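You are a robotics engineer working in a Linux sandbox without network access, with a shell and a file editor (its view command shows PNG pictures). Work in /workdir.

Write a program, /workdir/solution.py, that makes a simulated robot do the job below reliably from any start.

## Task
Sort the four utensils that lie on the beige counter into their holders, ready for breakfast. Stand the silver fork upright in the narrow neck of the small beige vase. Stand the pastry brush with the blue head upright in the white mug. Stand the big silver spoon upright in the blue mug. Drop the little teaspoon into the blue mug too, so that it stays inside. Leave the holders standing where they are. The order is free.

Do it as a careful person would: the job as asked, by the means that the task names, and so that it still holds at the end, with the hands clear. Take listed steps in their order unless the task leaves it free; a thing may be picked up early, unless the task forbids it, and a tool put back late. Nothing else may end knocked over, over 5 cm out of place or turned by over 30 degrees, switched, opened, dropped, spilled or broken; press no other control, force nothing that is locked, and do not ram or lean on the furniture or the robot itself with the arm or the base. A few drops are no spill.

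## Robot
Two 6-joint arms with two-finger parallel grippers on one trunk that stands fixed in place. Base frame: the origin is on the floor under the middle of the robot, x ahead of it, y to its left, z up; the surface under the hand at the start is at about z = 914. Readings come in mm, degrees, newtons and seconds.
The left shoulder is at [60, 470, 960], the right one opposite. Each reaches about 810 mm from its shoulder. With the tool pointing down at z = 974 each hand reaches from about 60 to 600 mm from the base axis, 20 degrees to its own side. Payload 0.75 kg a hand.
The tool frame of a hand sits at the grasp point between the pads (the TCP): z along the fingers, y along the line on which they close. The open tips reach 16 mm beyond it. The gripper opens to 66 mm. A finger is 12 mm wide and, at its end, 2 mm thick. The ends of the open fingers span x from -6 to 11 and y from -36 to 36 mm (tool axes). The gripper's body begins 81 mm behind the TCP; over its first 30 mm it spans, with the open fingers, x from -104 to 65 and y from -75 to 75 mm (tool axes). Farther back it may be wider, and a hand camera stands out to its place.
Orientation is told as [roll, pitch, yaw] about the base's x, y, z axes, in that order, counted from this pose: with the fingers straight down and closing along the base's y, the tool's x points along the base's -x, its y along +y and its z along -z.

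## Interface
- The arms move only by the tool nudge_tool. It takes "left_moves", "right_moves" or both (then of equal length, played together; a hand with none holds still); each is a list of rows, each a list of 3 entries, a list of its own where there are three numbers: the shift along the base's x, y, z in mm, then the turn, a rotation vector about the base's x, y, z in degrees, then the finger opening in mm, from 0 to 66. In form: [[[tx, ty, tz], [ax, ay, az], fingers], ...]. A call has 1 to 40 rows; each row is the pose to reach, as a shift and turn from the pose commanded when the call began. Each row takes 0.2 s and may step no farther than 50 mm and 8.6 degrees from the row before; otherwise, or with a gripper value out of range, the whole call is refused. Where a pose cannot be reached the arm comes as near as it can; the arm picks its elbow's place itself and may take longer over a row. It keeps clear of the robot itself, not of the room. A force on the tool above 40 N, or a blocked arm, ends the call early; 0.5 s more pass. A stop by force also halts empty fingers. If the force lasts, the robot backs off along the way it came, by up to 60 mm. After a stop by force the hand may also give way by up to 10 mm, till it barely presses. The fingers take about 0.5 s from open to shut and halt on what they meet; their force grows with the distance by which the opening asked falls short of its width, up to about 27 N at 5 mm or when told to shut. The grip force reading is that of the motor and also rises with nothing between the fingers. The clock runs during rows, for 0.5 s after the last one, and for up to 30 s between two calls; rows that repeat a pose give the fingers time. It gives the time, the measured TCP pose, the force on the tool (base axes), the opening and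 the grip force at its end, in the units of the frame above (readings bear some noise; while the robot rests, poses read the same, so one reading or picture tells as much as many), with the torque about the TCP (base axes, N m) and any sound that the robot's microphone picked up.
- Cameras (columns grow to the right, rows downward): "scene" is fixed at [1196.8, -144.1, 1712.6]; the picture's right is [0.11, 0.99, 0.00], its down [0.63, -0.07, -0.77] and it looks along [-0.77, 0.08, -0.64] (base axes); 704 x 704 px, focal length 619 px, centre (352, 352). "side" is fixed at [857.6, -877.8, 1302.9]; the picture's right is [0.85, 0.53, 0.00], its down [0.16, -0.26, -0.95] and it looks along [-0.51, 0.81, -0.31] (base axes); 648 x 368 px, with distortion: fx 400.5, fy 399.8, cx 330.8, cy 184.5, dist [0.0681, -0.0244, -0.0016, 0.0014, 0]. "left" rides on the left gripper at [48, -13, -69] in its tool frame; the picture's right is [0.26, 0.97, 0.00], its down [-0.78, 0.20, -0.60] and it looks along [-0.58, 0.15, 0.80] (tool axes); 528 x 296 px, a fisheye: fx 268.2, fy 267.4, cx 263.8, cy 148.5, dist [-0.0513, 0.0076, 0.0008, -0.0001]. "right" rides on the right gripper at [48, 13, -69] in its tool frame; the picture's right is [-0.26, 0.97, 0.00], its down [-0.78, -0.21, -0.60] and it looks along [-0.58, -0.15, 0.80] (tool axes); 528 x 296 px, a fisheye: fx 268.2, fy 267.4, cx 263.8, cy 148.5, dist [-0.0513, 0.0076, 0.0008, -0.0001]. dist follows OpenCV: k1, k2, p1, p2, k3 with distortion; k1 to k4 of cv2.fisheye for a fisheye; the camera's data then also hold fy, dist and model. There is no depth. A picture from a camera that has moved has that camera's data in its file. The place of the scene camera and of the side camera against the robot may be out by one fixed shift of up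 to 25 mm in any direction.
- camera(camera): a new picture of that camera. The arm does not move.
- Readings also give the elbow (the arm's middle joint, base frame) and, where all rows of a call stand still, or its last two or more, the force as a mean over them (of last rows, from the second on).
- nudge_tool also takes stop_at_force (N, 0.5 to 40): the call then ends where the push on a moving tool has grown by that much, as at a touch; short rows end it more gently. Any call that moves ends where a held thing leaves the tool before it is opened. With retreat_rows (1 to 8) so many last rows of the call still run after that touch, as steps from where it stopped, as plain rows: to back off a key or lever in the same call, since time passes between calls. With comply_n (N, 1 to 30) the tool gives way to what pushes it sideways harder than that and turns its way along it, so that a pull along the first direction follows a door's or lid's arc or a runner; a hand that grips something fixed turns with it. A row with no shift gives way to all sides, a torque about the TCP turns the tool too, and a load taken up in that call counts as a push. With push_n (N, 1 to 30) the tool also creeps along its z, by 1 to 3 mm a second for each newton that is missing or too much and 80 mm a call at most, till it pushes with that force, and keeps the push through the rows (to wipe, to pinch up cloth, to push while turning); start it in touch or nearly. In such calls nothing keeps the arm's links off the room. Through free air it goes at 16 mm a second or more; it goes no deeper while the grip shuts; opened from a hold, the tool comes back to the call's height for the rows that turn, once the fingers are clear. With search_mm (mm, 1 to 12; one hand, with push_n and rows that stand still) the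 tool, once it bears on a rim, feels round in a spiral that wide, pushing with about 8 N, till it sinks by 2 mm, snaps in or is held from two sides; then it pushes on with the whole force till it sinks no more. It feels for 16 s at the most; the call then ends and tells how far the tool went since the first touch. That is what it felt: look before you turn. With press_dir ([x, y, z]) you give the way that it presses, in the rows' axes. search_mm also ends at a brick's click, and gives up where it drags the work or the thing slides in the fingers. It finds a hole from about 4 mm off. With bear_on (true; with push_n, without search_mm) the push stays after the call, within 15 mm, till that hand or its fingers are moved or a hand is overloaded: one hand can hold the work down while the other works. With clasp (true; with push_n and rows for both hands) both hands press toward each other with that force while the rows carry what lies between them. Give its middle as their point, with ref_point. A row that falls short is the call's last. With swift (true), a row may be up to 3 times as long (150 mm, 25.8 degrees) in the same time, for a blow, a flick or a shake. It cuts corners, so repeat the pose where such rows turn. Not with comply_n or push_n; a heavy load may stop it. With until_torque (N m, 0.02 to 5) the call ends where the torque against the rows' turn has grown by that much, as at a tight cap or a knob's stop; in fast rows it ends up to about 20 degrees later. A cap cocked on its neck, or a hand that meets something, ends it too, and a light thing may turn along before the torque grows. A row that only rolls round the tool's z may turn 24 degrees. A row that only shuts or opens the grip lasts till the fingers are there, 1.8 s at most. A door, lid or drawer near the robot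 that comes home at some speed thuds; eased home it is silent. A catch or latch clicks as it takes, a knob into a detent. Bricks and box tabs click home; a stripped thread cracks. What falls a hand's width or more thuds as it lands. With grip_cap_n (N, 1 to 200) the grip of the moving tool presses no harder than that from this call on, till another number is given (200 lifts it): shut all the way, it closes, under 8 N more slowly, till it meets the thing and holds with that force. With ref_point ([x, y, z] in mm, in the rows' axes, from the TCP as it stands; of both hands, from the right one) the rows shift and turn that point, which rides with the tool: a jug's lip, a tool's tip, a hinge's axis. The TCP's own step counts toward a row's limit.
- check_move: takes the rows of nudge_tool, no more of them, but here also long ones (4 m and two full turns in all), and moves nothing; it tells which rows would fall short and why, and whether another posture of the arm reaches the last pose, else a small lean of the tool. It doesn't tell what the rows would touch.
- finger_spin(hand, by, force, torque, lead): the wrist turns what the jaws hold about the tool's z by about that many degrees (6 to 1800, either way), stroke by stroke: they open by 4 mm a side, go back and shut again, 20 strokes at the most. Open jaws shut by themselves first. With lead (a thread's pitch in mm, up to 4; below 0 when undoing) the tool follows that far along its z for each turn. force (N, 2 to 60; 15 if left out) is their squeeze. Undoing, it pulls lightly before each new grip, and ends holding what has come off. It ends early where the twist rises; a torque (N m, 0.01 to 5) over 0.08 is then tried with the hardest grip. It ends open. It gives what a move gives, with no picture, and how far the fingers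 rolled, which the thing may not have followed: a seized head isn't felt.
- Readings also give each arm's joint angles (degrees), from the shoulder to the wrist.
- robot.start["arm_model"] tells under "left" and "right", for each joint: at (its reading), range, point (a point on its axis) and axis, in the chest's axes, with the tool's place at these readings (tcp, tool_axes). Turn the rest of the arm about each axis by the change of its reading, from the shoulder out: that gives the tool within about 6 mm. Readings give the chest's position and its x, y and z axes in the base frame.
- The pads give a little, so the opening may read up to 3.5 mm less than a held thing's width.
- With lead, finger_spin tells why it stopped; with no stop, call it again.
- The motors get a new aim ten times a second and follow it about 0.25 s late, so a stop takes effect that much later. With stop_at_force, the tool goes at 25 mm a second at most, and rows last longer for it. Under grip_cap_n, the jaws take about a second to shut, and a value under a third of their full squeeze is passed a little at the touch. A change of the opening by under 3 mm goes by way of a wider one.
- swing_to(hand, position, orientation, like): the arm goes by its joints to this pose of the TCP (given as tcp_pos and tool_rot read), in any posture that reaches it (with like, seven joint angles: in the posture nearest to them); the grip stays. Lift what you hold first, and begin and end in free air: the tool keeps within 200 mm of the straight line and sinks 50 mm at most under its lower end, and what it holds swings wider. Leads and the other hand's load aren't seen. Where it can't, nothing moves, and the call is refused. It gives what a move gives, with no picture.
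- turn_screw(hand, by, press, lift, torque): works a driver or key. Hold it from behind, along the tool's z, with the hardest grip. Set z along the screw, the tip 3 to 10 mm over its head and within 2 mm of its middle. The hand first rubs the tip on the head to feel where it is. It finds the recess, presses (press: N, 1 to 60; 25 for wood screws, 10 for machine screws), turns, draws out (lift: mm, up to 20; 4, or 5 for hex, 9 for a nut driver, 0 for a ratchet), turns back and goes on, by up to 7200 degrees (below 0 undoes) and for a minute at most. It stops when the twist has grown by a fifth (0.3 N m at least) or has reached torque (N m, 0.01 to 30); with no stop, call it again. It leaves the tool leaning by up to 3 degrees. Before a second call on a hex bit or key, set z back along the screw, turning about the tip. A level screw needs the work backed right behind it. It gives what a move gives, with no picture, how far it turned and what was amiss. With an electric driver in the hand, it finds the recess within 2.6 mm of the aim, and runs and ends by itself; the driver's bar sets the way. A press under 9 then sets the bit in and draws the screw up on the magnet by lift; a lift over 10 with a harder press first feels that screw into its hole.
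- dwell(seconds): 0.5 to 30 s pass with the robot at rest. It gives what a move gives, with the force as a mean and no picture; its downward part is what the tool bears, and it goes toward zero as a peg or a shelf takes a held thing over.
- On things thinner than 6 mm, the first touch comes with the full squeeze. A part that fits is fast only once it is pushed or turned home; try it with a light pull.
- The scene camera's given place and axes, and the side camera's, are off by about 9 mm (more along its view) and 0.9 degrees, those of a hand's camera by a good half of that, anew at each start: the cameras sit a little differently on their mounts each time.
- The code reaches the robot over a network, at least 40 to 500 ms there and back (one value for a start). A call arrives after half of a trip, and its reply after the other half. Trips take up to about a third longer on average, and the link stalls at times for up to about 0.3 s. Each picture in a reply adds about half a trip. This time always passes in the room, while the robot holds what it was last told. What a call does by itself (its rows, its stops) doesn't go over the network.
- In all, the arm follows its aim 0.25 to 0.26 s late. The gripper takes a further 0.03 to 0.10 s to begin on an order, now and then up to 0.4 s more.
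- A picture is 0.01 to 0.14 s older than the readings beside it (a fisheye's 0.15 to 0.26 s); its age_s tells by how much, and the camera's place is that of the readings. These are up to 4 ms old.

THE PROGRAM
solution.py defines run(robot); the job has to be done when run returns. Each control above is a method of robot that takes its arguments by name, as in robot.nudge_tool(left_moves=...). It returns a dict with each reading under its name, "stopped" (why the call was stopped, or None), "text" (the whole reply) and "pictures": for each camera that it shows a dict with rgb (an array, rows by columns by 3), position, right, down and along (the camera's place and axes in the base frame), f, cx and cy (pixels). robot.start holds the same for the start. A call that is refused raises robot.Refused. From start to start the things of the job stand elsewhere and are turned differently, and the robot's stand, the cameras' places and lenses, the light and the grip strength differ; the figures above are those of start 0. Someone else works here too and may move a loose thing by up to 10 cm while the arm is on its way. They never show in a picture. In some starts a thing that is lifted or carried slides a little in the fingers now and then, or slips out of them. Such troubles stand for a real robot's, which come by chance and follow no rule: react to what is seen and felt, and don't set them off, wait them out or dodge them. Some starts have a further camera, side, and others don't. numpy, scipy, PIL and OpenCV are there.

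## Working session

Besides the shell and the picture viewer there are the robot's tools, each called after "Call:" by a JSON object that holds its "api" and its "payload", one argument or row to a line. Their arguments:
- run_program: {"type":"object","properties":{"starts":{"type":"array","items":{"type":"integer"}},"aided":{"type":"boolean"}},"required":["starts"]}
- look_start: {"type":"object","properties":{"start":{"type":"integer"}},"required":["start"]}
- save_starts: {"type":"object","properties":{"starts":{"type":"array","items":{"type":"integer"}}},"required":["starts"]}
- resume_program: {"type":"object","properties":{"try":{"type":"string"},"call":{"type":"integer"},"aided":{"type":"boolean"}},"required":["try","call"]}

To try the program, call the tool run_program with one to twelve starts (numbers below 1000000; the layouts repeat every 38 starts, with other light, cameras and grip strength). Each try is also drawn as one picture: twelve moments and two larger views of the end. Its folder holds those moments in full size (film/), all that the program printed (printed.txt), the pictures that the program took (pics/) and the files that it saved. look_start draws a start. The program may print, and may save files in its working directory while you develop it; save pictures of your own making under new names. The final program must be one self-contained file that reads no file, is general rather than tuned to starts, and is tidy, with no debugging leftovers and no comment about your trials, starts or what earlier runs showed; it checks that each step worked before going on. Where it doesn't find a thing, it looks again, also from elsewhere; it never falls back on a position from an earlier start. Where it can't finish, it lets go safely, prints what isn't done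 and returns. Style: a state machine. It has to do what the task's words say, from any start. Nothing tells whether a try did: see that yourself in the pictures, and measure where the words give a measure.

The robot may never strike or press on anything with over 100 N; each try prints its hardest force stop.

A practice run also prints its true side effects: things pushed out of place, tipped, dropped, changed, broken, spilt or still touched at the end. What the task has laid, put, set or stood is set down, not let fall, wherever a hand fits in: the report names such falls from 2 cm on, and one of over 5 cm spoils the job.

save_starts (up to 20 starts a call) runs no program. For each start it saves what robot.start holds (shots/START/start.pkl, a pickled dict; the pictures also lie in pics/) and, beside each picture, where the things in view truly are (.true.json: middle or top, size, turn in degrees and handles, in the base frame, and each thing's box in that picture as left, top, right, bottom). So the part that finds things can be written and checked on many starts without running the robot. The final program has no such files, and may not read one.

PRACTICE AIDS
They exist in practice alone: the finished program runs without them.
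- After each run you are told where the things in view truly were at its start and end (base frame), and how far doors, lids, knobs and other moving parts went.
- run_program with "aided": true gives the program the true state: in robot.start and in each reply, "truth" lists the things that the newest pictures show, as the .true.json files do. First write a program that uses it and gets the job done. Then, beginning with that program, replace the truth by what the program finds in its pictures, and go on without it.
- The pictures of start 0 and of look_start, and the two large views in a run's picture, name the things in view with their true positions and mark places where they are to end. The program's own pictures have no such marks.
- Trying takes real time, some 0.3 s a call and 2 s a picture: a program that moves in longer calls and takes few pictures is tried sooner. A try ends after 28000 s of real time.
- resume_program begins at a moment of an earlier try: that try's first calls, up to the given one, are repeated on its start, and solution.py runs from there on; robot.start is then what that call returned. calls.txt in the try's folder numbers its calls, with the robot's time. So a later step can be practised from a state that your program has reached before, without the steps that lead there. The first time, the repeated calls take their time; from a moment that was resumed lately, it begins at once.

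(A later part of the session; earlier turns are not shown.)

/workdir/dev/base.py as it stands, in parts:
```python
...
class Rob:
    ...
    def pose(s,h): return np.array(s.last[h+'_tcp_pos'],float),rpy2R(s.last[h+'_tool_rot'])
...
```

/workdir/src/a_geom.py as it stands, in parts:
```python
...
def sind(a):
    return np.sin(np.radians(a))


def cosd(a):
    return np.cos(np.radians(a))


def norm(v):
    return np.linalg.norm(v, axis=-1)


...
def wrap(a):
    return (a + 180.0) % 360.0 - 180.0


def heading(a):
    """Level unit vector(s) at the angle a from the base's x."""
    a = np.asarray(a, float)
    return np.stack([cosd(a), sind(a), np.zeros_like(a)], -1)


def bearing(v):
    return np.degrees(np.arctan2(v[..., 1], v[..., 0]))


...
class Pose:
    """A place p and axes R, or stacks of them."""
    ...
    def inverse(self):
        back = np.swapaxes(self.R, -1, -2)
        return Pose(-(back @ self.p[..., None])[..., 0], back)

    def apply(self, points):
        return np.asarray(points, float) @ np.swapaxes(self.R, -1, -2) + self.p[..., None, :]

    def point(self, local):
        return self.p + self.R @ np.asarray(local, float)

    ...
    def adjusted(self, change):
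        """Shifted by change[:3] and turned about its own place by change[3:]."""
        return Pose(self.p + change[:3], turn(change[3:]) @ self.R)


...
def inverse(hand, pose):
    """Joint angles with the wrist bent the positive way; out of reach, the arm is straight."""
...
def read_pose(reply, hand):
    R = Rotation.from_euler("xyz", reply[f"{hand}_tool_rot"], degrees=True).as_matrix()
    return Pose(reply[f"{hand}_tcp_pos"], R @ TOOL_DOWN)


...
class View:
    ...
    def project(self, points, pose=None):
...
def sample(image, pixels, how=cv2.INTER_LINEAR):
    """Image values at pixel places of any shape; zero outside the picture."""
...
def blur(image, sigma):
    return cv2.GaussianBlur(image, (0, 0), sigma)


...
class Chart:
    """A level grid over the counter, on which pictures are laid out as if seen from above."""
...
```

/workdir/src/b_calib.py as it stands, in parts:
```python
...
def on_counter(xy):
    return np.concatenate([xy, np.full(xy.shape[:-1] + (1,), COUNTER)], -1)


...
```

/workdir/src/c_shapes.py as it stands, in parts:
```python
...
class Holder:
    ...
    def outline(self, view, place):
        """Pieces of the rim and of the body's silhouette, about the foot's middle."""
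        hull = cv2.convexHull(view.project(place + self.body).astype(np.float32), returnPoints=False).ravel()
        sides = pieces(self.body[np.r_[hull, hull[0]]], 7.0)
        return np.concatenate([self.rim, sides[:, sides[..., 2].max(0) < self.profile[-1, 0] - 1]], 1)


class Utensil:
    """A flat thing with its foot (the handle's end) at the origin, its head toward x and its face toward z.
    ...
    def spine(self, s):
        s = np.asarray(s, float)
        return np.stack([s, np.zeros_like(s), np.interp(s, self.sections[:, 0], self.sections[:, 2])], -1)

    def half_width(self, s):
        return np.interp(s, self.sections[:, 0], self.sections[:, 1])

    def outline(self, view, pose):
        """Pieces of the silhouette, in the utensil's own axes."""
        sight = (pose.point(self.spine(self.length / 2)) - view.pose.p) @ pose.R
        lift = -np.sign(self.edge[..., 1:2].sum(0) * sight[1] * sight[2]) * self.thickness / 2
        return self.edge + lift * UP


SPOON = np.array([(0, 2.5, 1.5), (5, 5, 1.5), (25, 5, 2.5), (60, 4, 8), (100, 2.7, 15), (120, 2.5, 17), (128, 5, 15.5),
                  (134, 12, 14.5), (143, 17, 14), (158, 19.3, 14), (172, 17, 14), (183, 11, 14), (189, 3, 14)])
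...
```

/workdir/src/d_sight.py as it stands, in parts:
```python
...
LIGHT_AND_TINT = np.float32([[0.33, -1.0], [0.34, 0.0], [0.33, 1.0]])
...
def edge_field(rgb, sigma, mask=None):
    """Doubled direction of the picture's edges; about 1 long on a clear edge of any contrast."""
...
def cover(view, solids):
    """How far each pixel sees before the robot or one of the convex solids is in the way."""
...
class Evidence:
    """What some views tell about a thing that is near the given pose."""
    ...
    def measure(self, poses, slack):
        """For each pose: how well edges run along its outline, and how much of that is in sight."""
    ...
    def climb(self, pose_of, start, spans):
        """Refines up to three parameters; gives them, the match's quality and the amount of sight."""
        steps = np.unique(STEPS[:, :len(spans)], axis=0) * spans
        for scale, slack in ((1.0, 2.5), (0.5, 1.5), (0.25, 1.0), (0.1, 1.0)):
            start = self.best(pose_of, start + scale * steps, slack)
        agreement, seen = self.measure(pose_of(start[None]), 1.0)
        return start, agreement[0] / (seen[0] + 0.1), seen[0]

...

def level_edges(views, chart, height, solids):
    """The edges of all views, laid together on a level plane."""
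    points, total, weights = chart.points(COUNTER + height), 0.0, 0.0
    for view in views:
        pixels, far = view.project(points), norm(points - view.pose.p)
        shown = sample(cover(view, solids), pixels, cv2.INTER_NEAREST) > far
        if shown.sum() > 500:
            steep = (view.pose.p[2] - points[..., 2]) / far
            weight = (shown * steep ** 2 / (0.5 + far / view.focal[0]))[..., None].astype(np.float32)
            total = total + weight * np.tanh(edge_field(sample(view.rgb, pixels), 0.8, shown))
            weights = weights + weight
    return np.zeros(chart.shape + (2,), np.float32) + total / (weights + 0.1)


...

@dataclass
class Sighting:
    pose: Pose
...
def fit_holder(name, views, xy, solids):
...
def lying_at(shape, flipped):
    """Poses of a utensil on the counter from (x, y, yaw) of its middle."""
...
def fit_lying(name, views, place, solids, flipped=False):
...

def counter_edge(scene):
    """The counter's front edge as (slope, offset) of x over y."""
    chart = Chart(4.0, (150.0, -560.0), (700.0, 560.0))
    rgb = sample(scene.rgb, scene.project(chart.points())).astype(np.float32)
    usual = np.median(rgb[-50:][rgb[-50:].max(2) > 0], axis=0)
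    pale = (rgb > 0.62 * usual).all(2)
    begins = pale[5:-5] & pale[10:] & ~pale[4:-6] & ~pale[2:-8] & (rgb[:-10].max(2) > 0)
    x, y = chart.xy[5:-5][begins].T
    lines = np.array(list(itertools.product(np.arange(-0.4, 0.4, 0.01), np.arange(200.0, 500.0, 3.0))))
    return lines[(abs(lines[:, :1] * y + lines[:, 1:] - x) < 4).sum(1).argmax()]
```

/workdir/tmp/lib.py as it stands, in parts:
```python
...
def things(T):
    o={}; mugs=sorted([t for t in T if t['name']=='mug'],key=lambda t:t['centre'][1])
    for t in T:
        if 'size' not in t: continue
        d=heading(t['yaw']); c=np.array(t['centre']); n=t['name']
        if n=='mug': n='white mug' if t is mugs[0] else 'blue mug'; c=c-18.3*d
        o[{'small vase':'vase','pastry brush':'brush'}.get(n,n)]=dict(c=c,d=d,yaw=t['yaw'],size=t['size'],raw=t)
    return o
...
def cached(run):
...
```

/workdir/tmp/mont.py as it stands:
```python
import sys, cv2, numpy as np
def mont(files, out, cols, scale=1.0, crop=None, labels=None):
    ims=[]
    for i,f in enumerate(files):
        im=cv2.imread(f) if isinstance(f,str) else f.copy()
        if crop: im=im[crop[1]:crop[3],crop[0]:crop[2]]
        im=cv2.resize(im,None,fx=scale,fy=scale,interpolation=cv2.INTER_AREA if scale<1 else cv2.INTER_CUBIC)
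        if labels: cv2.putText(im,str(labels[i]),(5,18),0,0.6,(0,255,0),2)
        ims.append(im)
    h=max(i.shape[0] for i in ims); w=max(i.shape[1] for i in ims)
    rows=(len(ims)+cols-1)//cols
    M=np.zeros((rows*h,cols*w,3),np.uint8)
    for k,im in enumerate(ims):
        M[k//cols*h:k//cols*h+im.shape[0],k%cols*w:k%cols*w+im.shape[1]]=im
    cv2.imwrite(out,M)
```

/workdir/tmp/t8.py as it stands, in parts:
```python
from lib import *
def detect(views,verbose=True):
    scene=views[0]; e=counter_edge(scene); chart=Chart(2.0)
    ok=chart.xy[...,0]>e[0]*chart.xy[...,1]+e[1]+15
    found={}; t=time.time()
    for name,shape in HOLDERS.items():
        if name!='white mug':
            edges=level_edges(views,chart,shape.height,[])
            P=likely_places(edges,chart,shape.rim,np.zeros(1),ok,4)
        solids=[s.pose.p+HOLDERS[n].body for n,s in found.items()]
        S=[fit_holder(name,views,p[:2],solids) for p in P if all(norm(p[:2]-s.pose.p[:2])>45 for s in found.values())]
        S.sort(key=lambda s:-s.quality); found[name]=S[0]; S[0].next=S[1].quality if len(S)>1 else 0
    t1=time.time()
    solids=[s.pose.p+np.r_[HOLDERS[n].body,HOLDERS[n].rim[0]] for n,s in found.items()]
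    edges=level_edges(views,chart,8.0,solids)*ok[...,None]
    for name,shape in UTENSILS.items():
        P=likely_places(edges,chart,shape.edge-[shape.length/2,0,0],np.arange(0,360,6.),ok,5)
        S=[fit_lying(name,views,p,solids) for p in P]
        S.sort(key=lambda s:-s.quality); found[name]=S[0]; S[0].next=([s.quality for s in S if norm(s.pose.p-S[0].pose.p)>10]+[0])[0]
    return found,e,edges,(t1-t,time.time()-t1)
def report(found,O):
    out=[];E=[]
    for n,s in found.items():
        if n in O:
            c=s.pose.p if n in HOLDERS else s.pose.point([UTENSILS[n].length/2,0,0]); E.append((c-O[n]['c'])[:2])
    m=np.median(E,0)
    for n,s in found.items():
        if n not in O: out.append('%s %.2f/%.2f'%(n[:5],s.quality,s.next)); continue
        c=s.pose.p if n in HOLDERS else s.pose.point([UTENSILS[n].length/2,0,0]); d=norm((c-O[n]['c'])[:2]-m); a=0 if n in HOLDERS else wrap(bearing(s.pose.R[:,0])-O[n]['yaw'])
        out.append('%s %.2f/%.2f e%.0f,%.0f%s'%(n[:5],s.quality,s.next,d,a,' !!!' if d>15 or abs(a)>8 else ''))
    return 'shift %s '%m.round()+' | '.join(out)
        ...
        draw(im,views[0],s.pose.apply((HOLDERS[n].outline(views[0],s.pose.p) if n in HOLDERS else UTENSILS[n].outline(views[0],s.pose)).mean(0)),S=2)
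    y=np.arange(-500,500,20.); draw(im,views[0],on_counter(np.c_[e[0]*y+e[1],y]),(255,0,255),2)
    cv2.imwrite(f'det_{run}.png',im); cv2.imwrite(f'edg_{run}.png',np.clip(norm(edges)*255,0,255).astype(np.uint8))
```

View /workdir/tmp/m1.png

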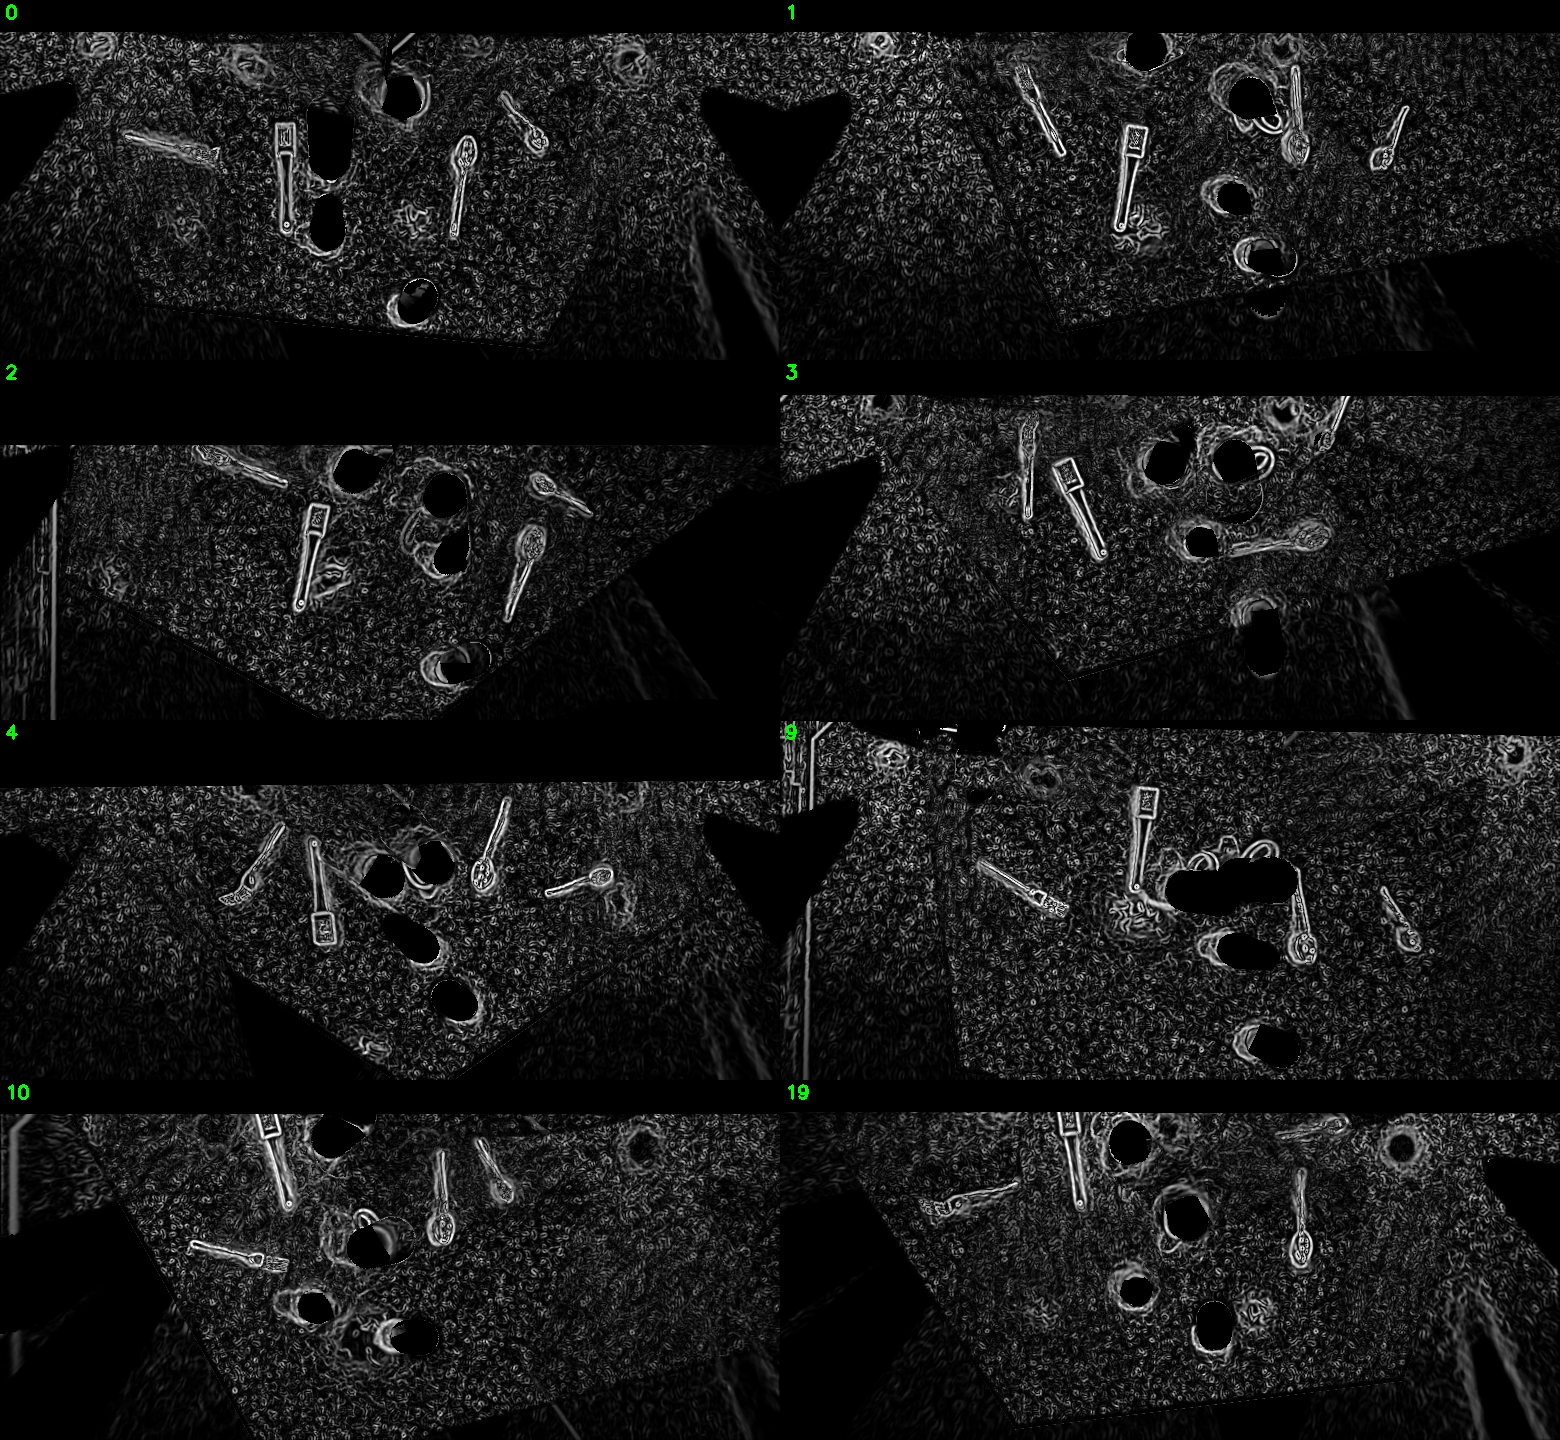

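View /workdir/tmp/m2.png

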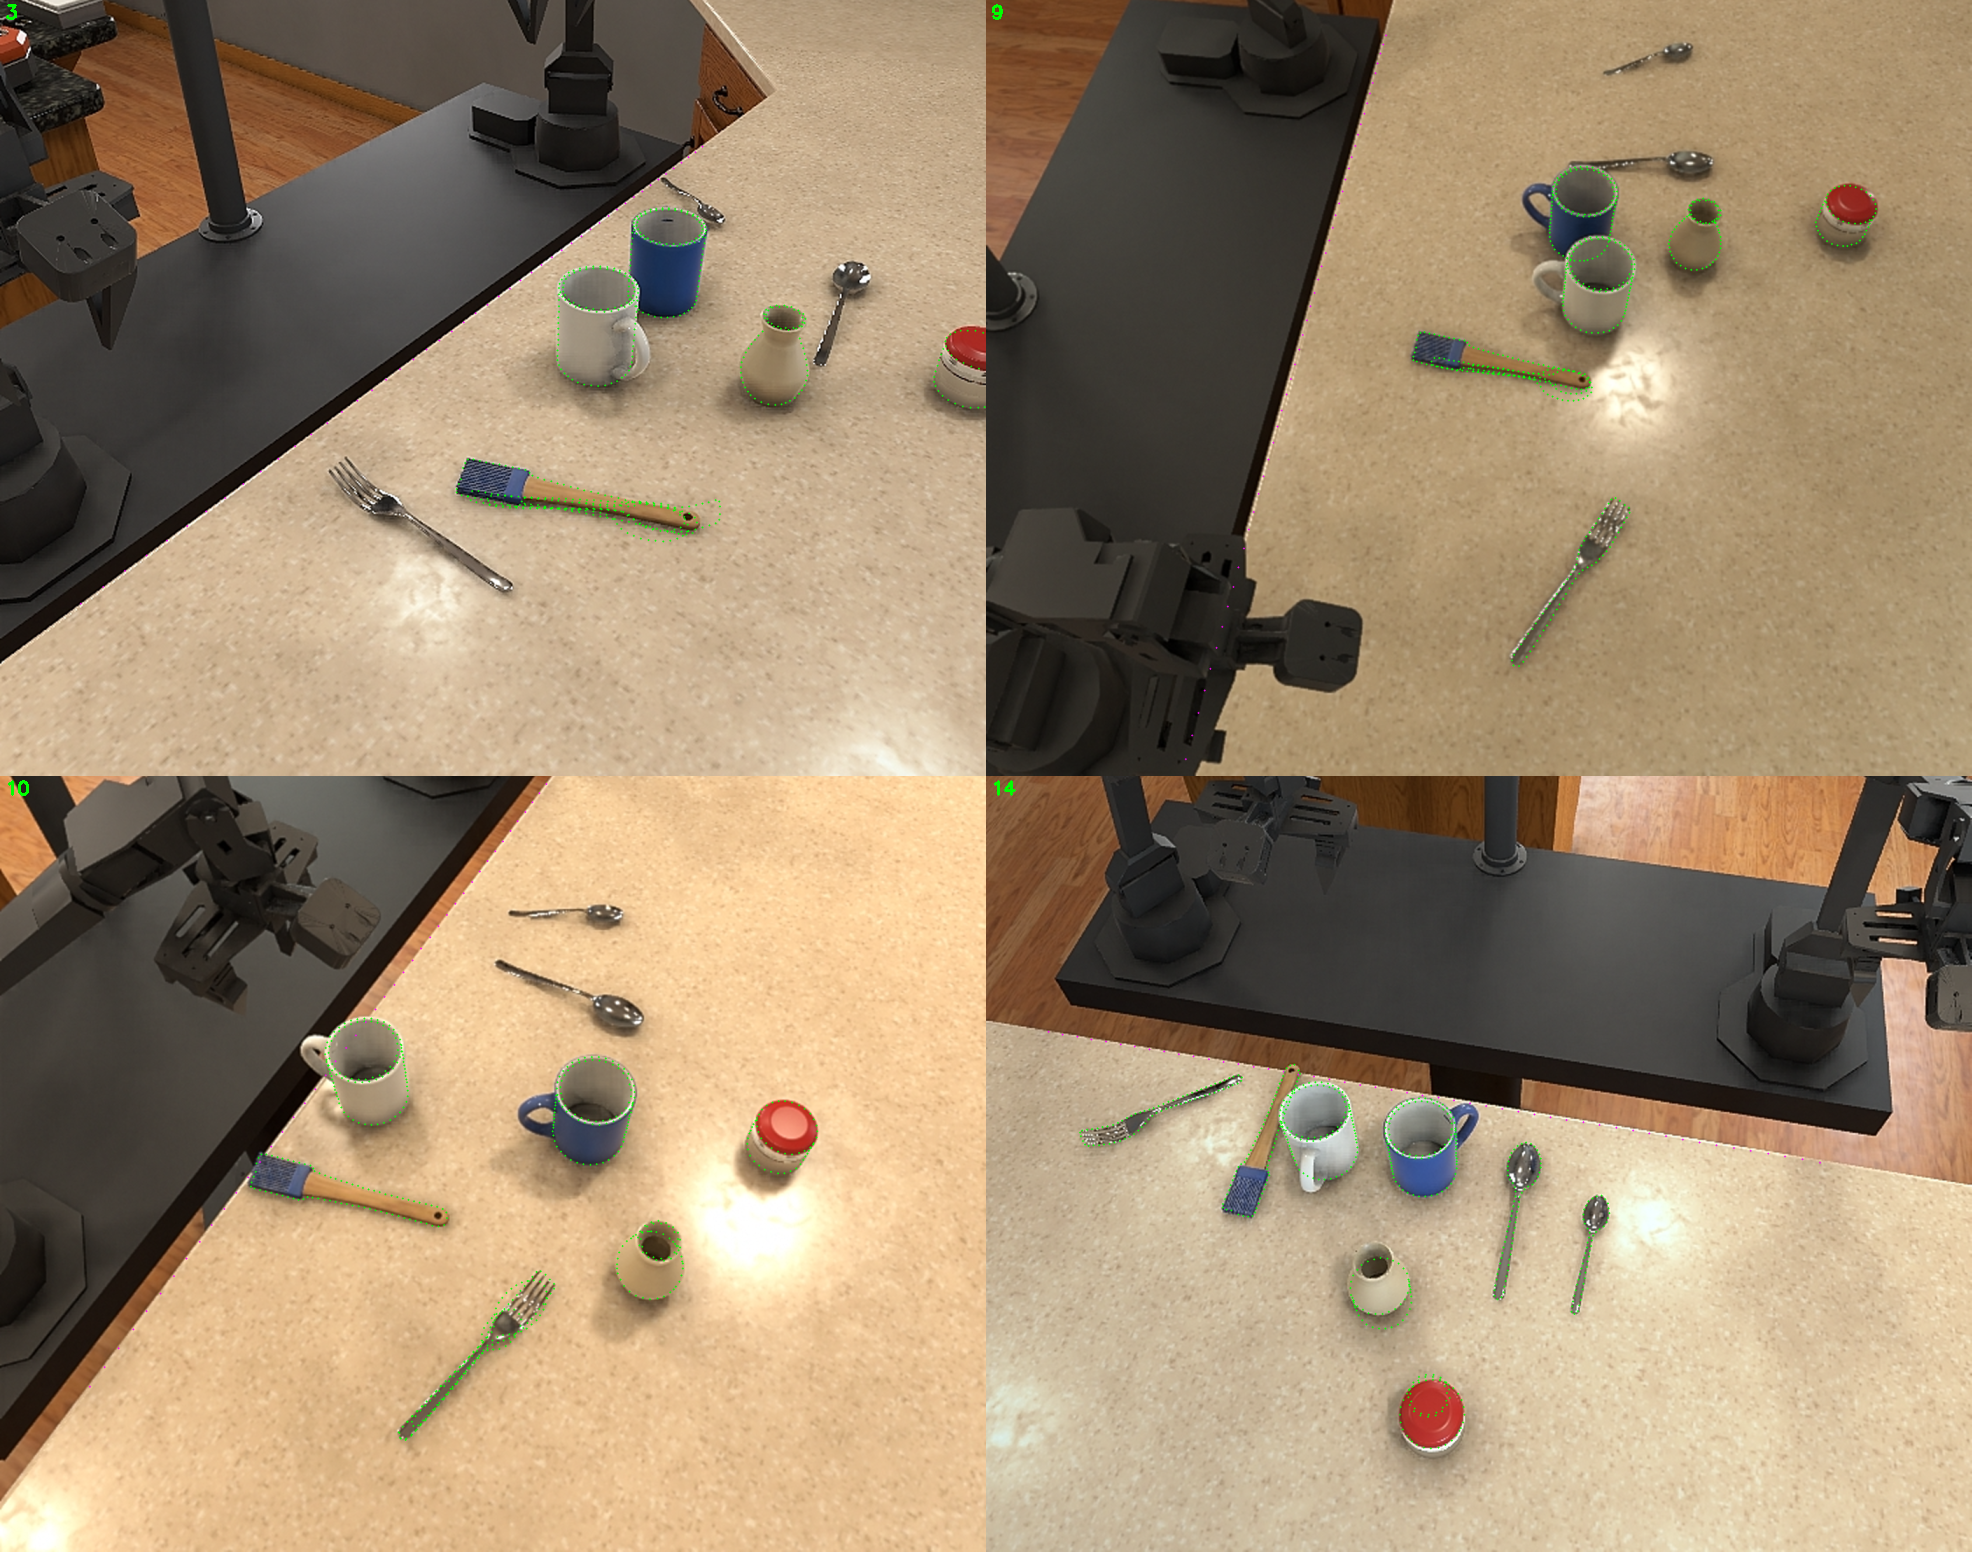

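```bash
cd /workdir; python - <<'E'
s=open('src/d_sight.py').read()
a=s.index('def level_edges'); b=s.index('@dataclass\nclass Sighting')
s=s[:a]+'''def from_above(views, chart, height, solids, feature):
    """A feature of all views, laid together on a level plane; steep and near views count most."""
    points = chart.points(COUNTER + height)
    total, weights = np.zeros((2,) + chart.shape + (1,), np.float32)
    for view in views:
        pixels, far = view.project(points), norm(points - view.pose.p)
        shown = sample(cover(view, solids), pixels, cv2.INTER_NEAREST) > far
        if shown.sum() > 200:
            steep = (view.pose.p[2] - points[..., 2]) / far
            weight = (shown * steep ** 2 / (0.5 + far / view.focal[0]))[..., None].astype(np.float32)
            total, weights = total + weight * feature(view, pixels, shown), weights + weight
    return total / (weights + 0.03)


def level_edges(view, pixels, shown):
    return np.tanh(edge_field(sample(view.rgb, pixels), 0.8, shown))


def level_stains(view, pixels, shown):
    """How much darker or greyer than the counter around it each place is."""
    rgb = sample(blur(view.rgb, 0.8), pixels)
    usual = np.median(rgb[shown], axis=0).astype(np.uint8)
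    around = cv2.medianBlur(np.where(shown[..., None], rgb, usual), 31)
    light, tint = np.moveaxis(np.log((rgb + 25.0) / (around + 25.0)) @ LIGHT_AND_TINT, -1, 0)
    return np.clip(np.maximum(-2.5 * light, 0) + np.maximum(3 * tint, -tint) - 0.15, 0, 1)[..., None].astype(np.float32)


def rim_kernel(shape, step):
    size = int(max(shape.lips) / step) + 4
    x, y = np.mgrid[-size:size + 1, -size:size + 1] * step + 1e-6
    band = sum(np.exp(-((np.hypot(x, y) - radius) / 2.0) ** 2) for radius in shape.lips) / (x * x + y * y)
    return np.dstack([band * (y * y - x * x), band * 2 * x * y]).astype(np.float32)


def stain_kernel(shape, step, yaw):
    size = int(shape.length / 2 / step) + 7
    x, y = np.mgrid[-size:size + 1, -size:size + 1] * step
    s, aside = x * cosd(yaw) + y * sind(yaw) + shape.length / 2, abs(y * cosd(yaw) - x * sind(yaw))
    outside = np.maximum(aside - shape.half_width(s), abs(s - shape.length / 2) - shape.length / 2)
    weight = 1 / (5 + shape.half_width(s))
    inner, margin = np.clip(1 - outside / 3, 0, 1) * weight, ((outside > 6) & (outside < 18)) * weight
    return (inner / inner.sum() - margin / margin.sum())[..., None].astype(np.float32)


def likely_places(image, chart, kernels, count):
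    """The (x, y, yaw) at which the kernels, given by their yaw, answer best."""
    yaws, places = np.array(list(kernels)), []
    scores = np.array([sum(cv2.filter2D(image[..., k], -1, kernel[..., k], borderType=cv2.BORDER_CONSTANT)
                           for k in range(kernel.shape[2])) for kernel in kernels.values()])
    for _ in range(count):
        k, i, j = np.unravel_index(scores.argmax(), scores.shape)
        places.append(np.array([*chart.xy[i, j], yaws[k]]))
        offset = chart.points(0.0) - [*chart.xy[i, j], 0.0]
        apart = (norm(offset) > 25) & ((norm(offset) > 100) | (norm(np.cross(offset, heading(yaws[k]))) > 15) | (len(yaws) == 1))
        scores[abs(wrap(yaws - yaws[k])) < 45] *= apart
    return places


'''+s[b:]
a=s.index('def counter_edge')
s=s[:a]+'''def counter_edge(scene):
    """The x at which the counter begins."""
    chart = Chart(3.0, (150.0, -500.0), (700.0, 500.0))
    rgb = sample(scene.rgb, scene.project(chart.points())).astype(np.float32)
    usual = np.median(rgb[-60:][rgb[-60:].max(2) > 0], axis=0)
    pale = (rgb > 0.62 * usual).all(2).mean(1)
    return chart.xy[3 + np.argmax(pale[6:] - pale[:-6]), 0, 0]
'''
open('src/d_sight.py','w').write(s)
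s=open('tmp/t8.py').read()
a=s.index('def detect'); b=s.index('def report')
s=s[:a]+'''def detect(views,verbose=True):
    scene=views[0]; e=counter_edge(scene); chart=Chart(2.0,(e+20,-600),(930,600))
    found={}; t=time.time()
    for name in ('blue mug','white mug','timer','vase'):
        shape=HOLDERS[name]
        solids=[s.pose.p+HOLDERS[n].body for n,s in found.items() if s.quality>.3]
        edges=from_above(views,chart,shape.height,solids,level_edges)
        P=likely_places(edges,chart,{0:rim_kernel(shape,2.0)},4)
        S=[fit_holder(name,views,p[:2],solids) for p in P if all(norm(p[:2]-s.pose.p[:2])>45 for s in found.values() if s.quality>.3)]
        S.sort(key=lambda s:-s.quality); found[name]=S[0]; S[0].next=S[1].quality if len(S)>1 else 0
    t1=time.time()
    solids=[s.pose.p+np.r_[HOLDERS[n].body,HOLDERS[n].rim[0]] for n,s in found.items() if s.quality>.3]
    chart=Chart(3.0,(e+3,-700),(930,700))
    edges=from_above(views,chart,8.0,solids,level_stains); C={}
    for name,shape in UTENSILS.items():
        P=likely_places(edges,chart,{y:stain_kernel(shape,3.0,y) for y in range(0,360,6)},8)
        C[name]=[fit_lying(name,views,p,solids) for p in P]
        for s in C[name]: s.spine=s.pose.apply(shape.spine(shape.stations))
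    def clash(a,b): return np.mean(norm(a.spine[:,None]-b.spine).min(1)<14)>.35
    best=max(itertools.product(*C.values()),key=lambda c:sum(s.quality for s in c)-sum(clash(a,b) for a,b in itertools.combinations(c,2)))
    for n,s in zip(C,best):
        found[n]=s; s.next=max([o.quality for o in C[n] if norm(o.pose.p-s.pose.p)>15 and not any(clash(o,b) for b in best if b is not s)]+[0])
    return found,e,edges,(t1-t,time.time()-t1)
'''+s[b:]
s=s.replace("np.c_[e[0]*y+e[1],y]","np.c_[0*y+e,y]")
open('tmp/t8.py','w').write(s)
E
cd tmp; export OMP_NUM_THREADS=1 OPENBLAS_NUM_THREADS=1; (python t8.py 0 1 2 3 4 5 6 7 8 9 003_start0 > o1.txt 2>&1 &) ; python t8.py 10 11 12 13 14 15 16 17 18 19 003_start12 > o2.txt 2>&1; sleep 8; cat o1.txt o2.txt
```

```text
0 261.0 [3.4 9.4] shift [ 0. -2.] blue  0.63/0.00 e2,0 | white 0.51/0.23 e0,0 | timer 0.57/0.00 | vase 0.46/0.20 e3,0 | fork 0.63/0.32 e2,-1 | brush 0.69/0.11 e2,-1 | teasp 0.57/0.28 e5,-0 | spoon 0.64/0.29 e3,-0
1 258.0 [2.9 9.9] shift [-1. -2.] blue  0.67/0.00 e0,0 | white 0.57/0.14 e3,0 | timer 0.51/0.02 | vase 0.49/0.18 e2,0 | fork 0.69/0.44 e3,0 | brush 0.74/0.17 e1,0 | teasp 0.63/0.31 e3,0 | spoon 0.65/0.41 e2,-0
2 375.0 [2.7 9.4] shift [ 4. -5.] blue  0.70/0.00 e0,0 | white 0.46/0.18 e3,0 | timer 0.51/0.00 | vase 0.57/0.22 e1,0 | fork 0.54/0.26 e3,-1 | brush 0.69/0.17 e4,-0 | teasp 0.65/0.32 e2,0 | spoon 0.68/0.38 e2,-1
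3 267.0 [ 3.7 10.3] shift [4. 3.] blue  0.66/0.05 e1,0 | white 0.57/0.15 e0,0 | timer 0.52/0.00 | vase 0.47/0.21 e1,0 | fork 0.63/0.43 e1,-0 | brush 0.74/0.20 e2,-1 | teasp 0.66/0.29 e2,0 | spoon 0.64/0.52 e2,1
4 327.0 [2.8 8.8] shift [11.  5.] blue  0.67/0.00 e0,0 | white 0.56/0.23 e1,0 | timer 0.67/0.00 | vase 0.45/0.25 e2,0 | fork 0.61/0.30 e4,2 | brush 0.66/0.15 e1,1 | teasp 0.65/0.31 e4,2 | spoon 0.69/0.32 e2,1
5 312.0 [3.5 9.4] shift [-2.  3.] blue  0.62/0.00 e1,0 | white 0.60/0.19 e2,0 | timer 0.54/0.01 | vase 0.53/0.28 e1,0 | fork 0.56/0.30 e2,-1 | brush 0.69/0.18 e3,-0 | teasp 0.65/0.27 e1,-0 | spoon 0.57/0.30 e2,0
6 261.0 [3.  8.5] shift [-2. -5.] blue  0.69/0.05 e1,0 | white 0.48/0.12 e1,0 | timer 0.00/0.00 | vase 0.43/0.16 e3,0 | fork 0.73/0.31 e3,0 | brush 0.70/0.17 e1,0 | teasp 0.78/0.28 e2,0 | spoon 0.68/0.32 e1,0
7 261.0 [2.6 9.6] shift [-1. -6.] blue  0.65/0.22 e0,0 | white 0.56/0.17 e1,0 | timer 0.46/0.00 | vase 0.59/0.24 e1,0 | fork 0.56/0.31 e1,0 | brush 0.72/0.15 e4,-0 | teasp 0.72/0.29 e1,0 | spoon 0.69/0.37 e1,-0
8 306.0 [2.9 9.1] shift [-6. -3.] blue  0.65/0.00 e2,0 | white 0.62/0.16 e0,0 | timer 0.55/0.00 | vase 0.42/0.12 e1,0 | fork 0.70/0.38 e2,-0 | brush 0.73/0.19 e0,0 | teasp 0.61/0.24 e2,-0 | spoon 0.62/0.44 e2,-0
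9 219.0 [2.9 7.6] shift [ 2. -8.] blue  0.56/0.00 e2,0 | white 0.55/0.24 e2,0 | timer 0.56/0.00 | vase 0.55/0.21 e2,0 | fork 0.52/0.30 e6,-1 | brush 0.73/0.22 e3,-1 | teasp 0.49/0.41 e192,-21 !!! | spoon 0.49/0.35 e362,-13 !!!
003_start0 264.0 [ 7.8 14.7] shift [-1.  4.] blue  0.66/0.00 e1,0 | white 0.61/0.09 e1,0 | timer 0.56/0.00 | vase 0.51/0.10 e1,0 | fork 0.70/0.31 e2,0 | brush 0.73/0.17 e1,0 | teasp 0.61/0.32 e3,0 | spoon 0.71/0.29 e2,-0
10 276.0 [3.  8.5] shift [4. 1.] blue  0.65/0.00 e2,0 | white 0.56/0.19 e2,0 | timer 0.63/0.02 | vase 0.55/0.14 e1,0 | fork 0.59/0.40 e1,-0 | brush 0.71/0.19 e2,0 | teasp 0.64/0.34 e0,0 | spoon 0.68/0.37 e1,-0
11 309.0 [2.5 7.8] shift [-1.  4.] blue  0.66/0.00 e0,0 | white 0.56/0.17 e2,0 | timer 0.49/0.00 | vase 0.53/0.19 e1,0 | fork 0.62/0.35 e2,0 | brush 0.69/0.20 e2,0 | teasp 0.65/0.32 e2,-1 | spoon 0.58/0.32 e3,-1
12 321.0 [4.  9.5] shift [6. 8.] blue  0.66/0.07 e3,0 | white 0.55/0.25 e0,0 | timer 0.68/0.19 | vase 0.43/0.18 e0,0 | fork 0.54/0.36 e4,0 | brush 0.70/0.16 e2,0 | teasp 0.62/0.31 e4,0 | spoon 0.72/0.35 e3,0
13 270.0 [2.8 8.1] shift [-5. -5.] blue  0.71/0.00 e0,0 | white 0.61/0.25 e1,0 | timer 0.55/0.06 | vase 0.50/0.20 e1,0 | fork 0.53/0.46 e1,-1 | brush 0.74/0.19 e1,0 | teasp 0.71/0.31 e0,1 | spoon 0.68/0.45 e1,0
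14 312.0 [ 3.4 10.9] shift [-1.  2.] blue  0.67/0.07 e1,0 | white 0.59/0.22 e1,0 | timer 0.69/0.00 | vase 0.44/0.07 e0,0 | fork 0.60/0.34 e3,-0 | brush 0.68/0.19 e2,0 | teasp 0.68/0.33 e2,-0 | spoon 0.66/0.34 e2,0
15 273.0 [3.  9.5] shift [-1. -2.] blue  0.71/0.00 e2,0 | white 0.63/0.15 e0,0 | timer 0.49/0.00 | vase 0.54/0.15 e1,0 | fork 0.63/0.30 e4,1 | brush 0.75/0.19 e2,0 | teasp 0.64/0.27 e4,-0 | spoon 0.72/0.31 e1,0
16 318.0 [2.9 8.9] shift [ 4. -8.] blue  0.68/0.00 e2,0 | white 0.52/0.27 e1,0 | timer 0.50/0.20 | vase 0.57/0.17 e2,0 | fork 0.72/0.32 e5,-1 | brush 0.68/0.18 e2,0 | teasp 0.64/0.26 e7,0 | spoon 0.69/0.35 e5,-0
17 267.0 [2.9 8.6] shift [ 4. -1.] blue  0.58/0.00 e2,0 | white 0.51/0.22 e2,0 | timer 0.66/0.00 | vase 0.46/0.12 e1,0 | fork 0.60/0.38 e3,0 | brush 0.70/0.17 e1,0 | teasp 0.62/0.26 e2,-0 | spoon 0.63/0.36 e1,-0
18 312.0 [2.6 8.7] shift [-0. -2.] blue  0.66/0.00 e2,0 | white 0.55/0.21 e1,0 | timer 0.58/0.15 | vase 0.42/0.27 e2,0 | fork 0.61/0.42 e3,-2 | brush 0.67/0.17 e1,-1 | teasp 0.69/0.30 e1,-1 | spoon 0.68/0.46 e2,-0
19 261.0 [3.2 8.3] shift [-1.  1.] blue  0.70/0.00 e0,0 | white 0.56/0.26 e1,0 | timer 0.58/0.00 | vase 0.54/0.17 e3,0 | fork 0.56/0.34 e2,1 | brush 0.73/0.18 e2,-0 | teasp 0.60/0.40 e1,0 | spoon 0.66/0.39 e2,1
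003_start12 318.0 [ 6.9 14. ] shift [4. 6.] blue  0.60/0.00 e1,0 | white 0.54/0.09 e2,0 | timer 0.59/0.00 | vase 0.52/0.04 e2,0 | fork 0.62/0.30 e4,1 | brush 0.76/0.17 e2,1 | teasp 0.59/0.32 e4,2 | spoon 0.67/0.31 e1,1
```

```bash
cd /workdir/tmp; cat > t9.py <<'E'
from lib import *
names=sys.argv[1:]
D=[]
for run in ['003_start0','003_start12']+list(range(20)):
    cal,views,start=cached(run); O=things(start['truth'])
    views=[v for v in views if v.name=='scene'][:1]+([v for v in views if v.name in HANDS] if isinstance(run,str) else [])
    solids=[on_counter(O[n]['c'][:2])+np.r_[HOLDERS[n].body,HOLDERS[n].rim[0]]*[1.15,1.15,1] for n in HOLDERS if n in O]
    D.append((views,O,solids,4 if isinstance(run,str) else 1))
for name in names:
    base=UTENSILS[name]; sec=base.sections.copy(); places=[]
    for views,O,solids,w in D:
        p=np.r_[O[name]['c'][:2],O[name]['yaw']]
        for _ in range(2):
            s=fit_lying(name,views,p,solids); p=np.r_[s.pose.point([base.length/2,0,0])[:2],bearing(s.pose.R[:,0])]
        places.append(p)
    for it in range(3):
        sh=Utensil(sec,base.thickness,base.neck,base.holder); ly=lying_at(base,False); EV=[]
        for k,((views,O,solids,w),p) in enumerate(zip(D,places)):
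            ev=Evidence(views,sh.outline,ly(p),solids); ev.parts=sorted(ev.parts,key=lambda t:t[3])[:10]
            if not ev.parts: continue
            p,q,_=ev.climb(ly,p,[2,2,1.]); places[k]=p; EV.append((ev,p,w))
        def score(sec):
            sh=Utensil(sec,base.thickness,base.neck,base.holder); tot=0
            for ev,p,w in EV:
                P=ly(p); ev.parts=[(v,sh.outline(v,P),f,px) for v,e,f,px in ev.parts]; a,s=ev.measure(ly(p[None]),1.0); tot+=w*a[0]/s[0]
            return tot/sum(e[2] for e in EV)
        cur=score(sec); print(name,it,cur,flush=True)
        for i in range(len(sec)):
            for j in (2,1,0):
                if j==0 and (i<4 or name=='brush' and i in(6,7)): continue
                for d in (1,-1):
                    moved=False
                    for _ in range(3):
                        t=sec.copy(); t[i,j]+=d*(1.5,0.5,1.)[j]
                        if t[i,1]<1.5 or t[i,2]<1 or (np.diff(t[:,0])<=0).any(): break
                        s=score(t)
                        if s>cur+3e-4: sec,cur,moved=t,s,True
                        else: break
                    if moved: break
    print(name,cur,sec.round(1).tolist(),flush=True)
E
export OMP_NUM_THREADS=1 OPENBLAS_NUM_THREADS=1; (python t9.py fork brush > o1.txt 2>&1 &) ; python t9.py spoon teaspoon > o2.txt 2>&1; sleep 8; cat o1.txt o2.txt
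```

```text
fork 0 0.6819330434069222
fork 1 0.6976626688982354
fork 2 0.7004716812080664
fork 0.7025137771776994 [[0.0, 3.0, 1.5], [5.0, 5.3, 2.5], [25.0, 5.3, 1.5], [60.0, 4.0, 6.0], [95.0, 2.2, 11.5], [112.0, 2.7, 12.5], [123.0, 5.5, 11.0], [134.5, 10.5, 7.5], [147.0, 12.5, 3.0], [161.5, 12.5, 3.0], [178.0, 12.0, 10.0], [195.0, 11.0, 21.0]]
brush 0 0.7695012025875253
brush 1 0.8007151112622936
brush 2 0.8054907872385685
brush 0.8054907872385685 [[0.0, 3.0, 4.0], [3.0, 7.0, 4.0], [9.0, 8.2, 4.0], [60.0, 7.2, 4.5], [90.0, 7.7, 5.0], [120.0, 9.0, 4.0], [147.0, 13.0, 4.5], [147.1, 16.5, 5.5], [206.0, 17.5, 5.5]]
spoon 0 0.7170664230134544
spoon 1 0.7347858143084312
spoon 2 0.7346106760475944
spoon 0.7346106760475944 [[0.0, 2.5, 1.5], [5.0, 5.5, 1.5], [25.0, 5.0, 1.5], [60.0, 4.0, 7.0], [98.5, 2.2, 15.0], [121.5, 2.5, 18.0], [128.0, 4.5, 15.5], [134.0, 12.0, 14.5], [143.0, 17.0, 14.0], [156.5, 19.3, 14.0], [172.0, 16.5, 14.0], [183.0, 11.0, 15.0], [189.0, 3.5, 15.0]]
teaspoon 0 0.6903452260043148
teaspoon 1 0.7015181411204007
teaspoon 2 0.7014694708843773
teaspoon 0.7014694708843773 [[0.0, 1.8, 1.1], [3.7, 4.2, 1.1], [18.5, 3.7, 1.8], [44.4, 3.5, 4.9], [75.5, 2.0, 12.1], [88.8, 1.8, 13.6], [94.7, 3.7, 11.5], [99.2, 8.9, 10.7], [105.8, 12.6, 9.4], [116.9, 14.3, 9.4], [127.3, 12.1, 10.4], [135.4, 8.1, 10.4], [139.9, 2.2, 10.4]]
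```

```bash
cd /workdir; python - <<'E'
s=open('src/c_shapes.py').read()
a=s.index('SPOON = '); b=s.index('MUG = ')
s=s[:a]+'''SPOON = np.array([(0, 2.5, 1.5), (5, 5.5, 1.5), (25, 5, 1.8), (60, 4.2, 7), (100, 2.4, 15.5), (121, 2.5, 18),
                  (128, 4.7, 15.5), (134, 12, 14.5), (143, 17, 13.5), (157, 19.3, 13.5), (172, 16.5, 14),
                  (183, 11, 14.5), (189, 3.3, 14.5)])
FORK = np.array([(0, 3, 1.5), (5, 5.3, 1.5), (25, 5.3, 1.8), (60, 4, 6), (95, 2.4, 11.5), (112, 2.7, 12.5),
                 (123, 5.5, 11), (134, 10.5, 7.5), (147, 12.5, 3), (161, 12.5, 3), (178, 12, 10), (195, 11, 21)])
BRUSH = np.array([(0, 3, 4), (3, 7, 4), (9, 8.2, 4), (60, 7.3, 4.5), (90, 7.7, 4.5), (120, 9.5, 4.5), (147, 13, 5),
                  (147.1, 17, 5.5), (206, 17.5, 5.5)])
UTENSILS = {
    "fork": Utensil(FORK, 2.5, 108.0, "vase"),
    "brush": Utensil(BRUSH, 8.0, 118.0, "white mug"),
    "teaspoon": Utensil(SPOON * 0.74, 2.0, 82.0, "blue mug"),
    "spoon": Utensil(SPOON, 2.5, 113.0, "blue mug"),
}
'''+s[b:]
open('src/c_shapes.py','w').write(s)
E
cd tmp; cat > t10.py <<'E'
from lib import *
import re
for run in ('003_start0','003_start12','004_start0','004_start12'):
    L=pickle.load(open(f'/workdir/runs/{run}/log.pkl','rb')); last=L[0][2]
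    cmd={h:read_pose(last,h) for h in HANDS}; R={h:[] for h in HANDS}
    for n,k,r in L[1:]:
        if n=='swing_to':
            h=k['hand']; cmd[h]=Pose(k['position'],Rotation.from_euler('xyz',k['orientation'],degrees=True).as_matrix()@TOOL_DOWN)
        if n=='nudge_tool':
            for h in HANDS:
                if h+'_moves' in k:
                    row=k[h+'_moves'][-1]; q0=inverse(h,read_pose(last,h)); cmd[h]=cmd[h].adjusted(np.r_[row[0],row[1]])
                    if r['stopped']: cmd[h]=read_pose(r,h); continue
                    qc=inverse(h,cmd[h]); qm=inverse(h,read_pose(r,h))
                    if abs(qc-qm).max()<8: R[h].append((qc,qc-q0,qm-qc))
        if 'right_tcp_pos' in r: last=r
    for h in HANDS:
        if len(R[h])<8: continue
        Q,Dq,E=map(np.array,zip(*R[h])); out=[]
        for j in range(6):
            p,m=E[Dq[:,j]>3,j],E[Dq[:,j]<-3,j]
            out.append('j%d +: %.2f(%.2f) -: %.2f(%.2f)'%(j+1,p.mean(),p.std(),m.mean(),m.std()))
        print(run,h,len(Q),' | '.join(out))
E
python t10.py 2>/dev/null
```

```text
004_start0 left 9 j1 +: 0.19(0.10) -: 0.02(0.15) | j2 +: 0.03(0.74) -: 1.72(0.58) | j3 +: -0.87(1.16) -: -0.98(1.56) | j4 +: -0.45(0.15) -: 1.28(0.39) | j5 +: 0.84(0.81) -: 0.24(0.83) | j6 +: -0.60(1.11) -: -0.23(0.29)
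004_start0 right 20 j1 +: -0.24(0.16) -: 0.19(0.15) | j2 +: 0.48(0.60) -: 2.11(0.69) | j3 +: -1.51(1.55) -: -0.47(1.26) | j4 +: -0.69(0.55) -: 0.22(0.32) | j5 +: 1.12(0.69) -: 0.57(0.82) | j6 +: 0.27(0.66) -: 0.19(0.80)
004_start12 left 11 j1 +: 0.16(0.08) -: 0.05(0.10) | j2 +: 0.15(0.65) -: 1.54(0.78) | j3 +: 0.35(0.01) -: -1.09(1.23) | j4 +: -0.06(0.14) -: 0.82(1.16) | j5 +: 0.53(0.56) -: 0.04(0.59) | j6 +: -0.08(0.32) -: -0.58(1.20)
004_start12 right 22 j1 +: -0.44(0.19) -: 0.08(0.22) | j2 +: 0.34(0.90) -: 1.99(0.51) | j3 +: -1.28(1.01) -: -0.76(1.29) | j4 +: -0.81(0.28) -: 0.98(0.60) | j5 +: 0.54(0.92) -: 0.94(0.92) | j6 +: -0.64(0.69) -: 0.22(0.93)
```

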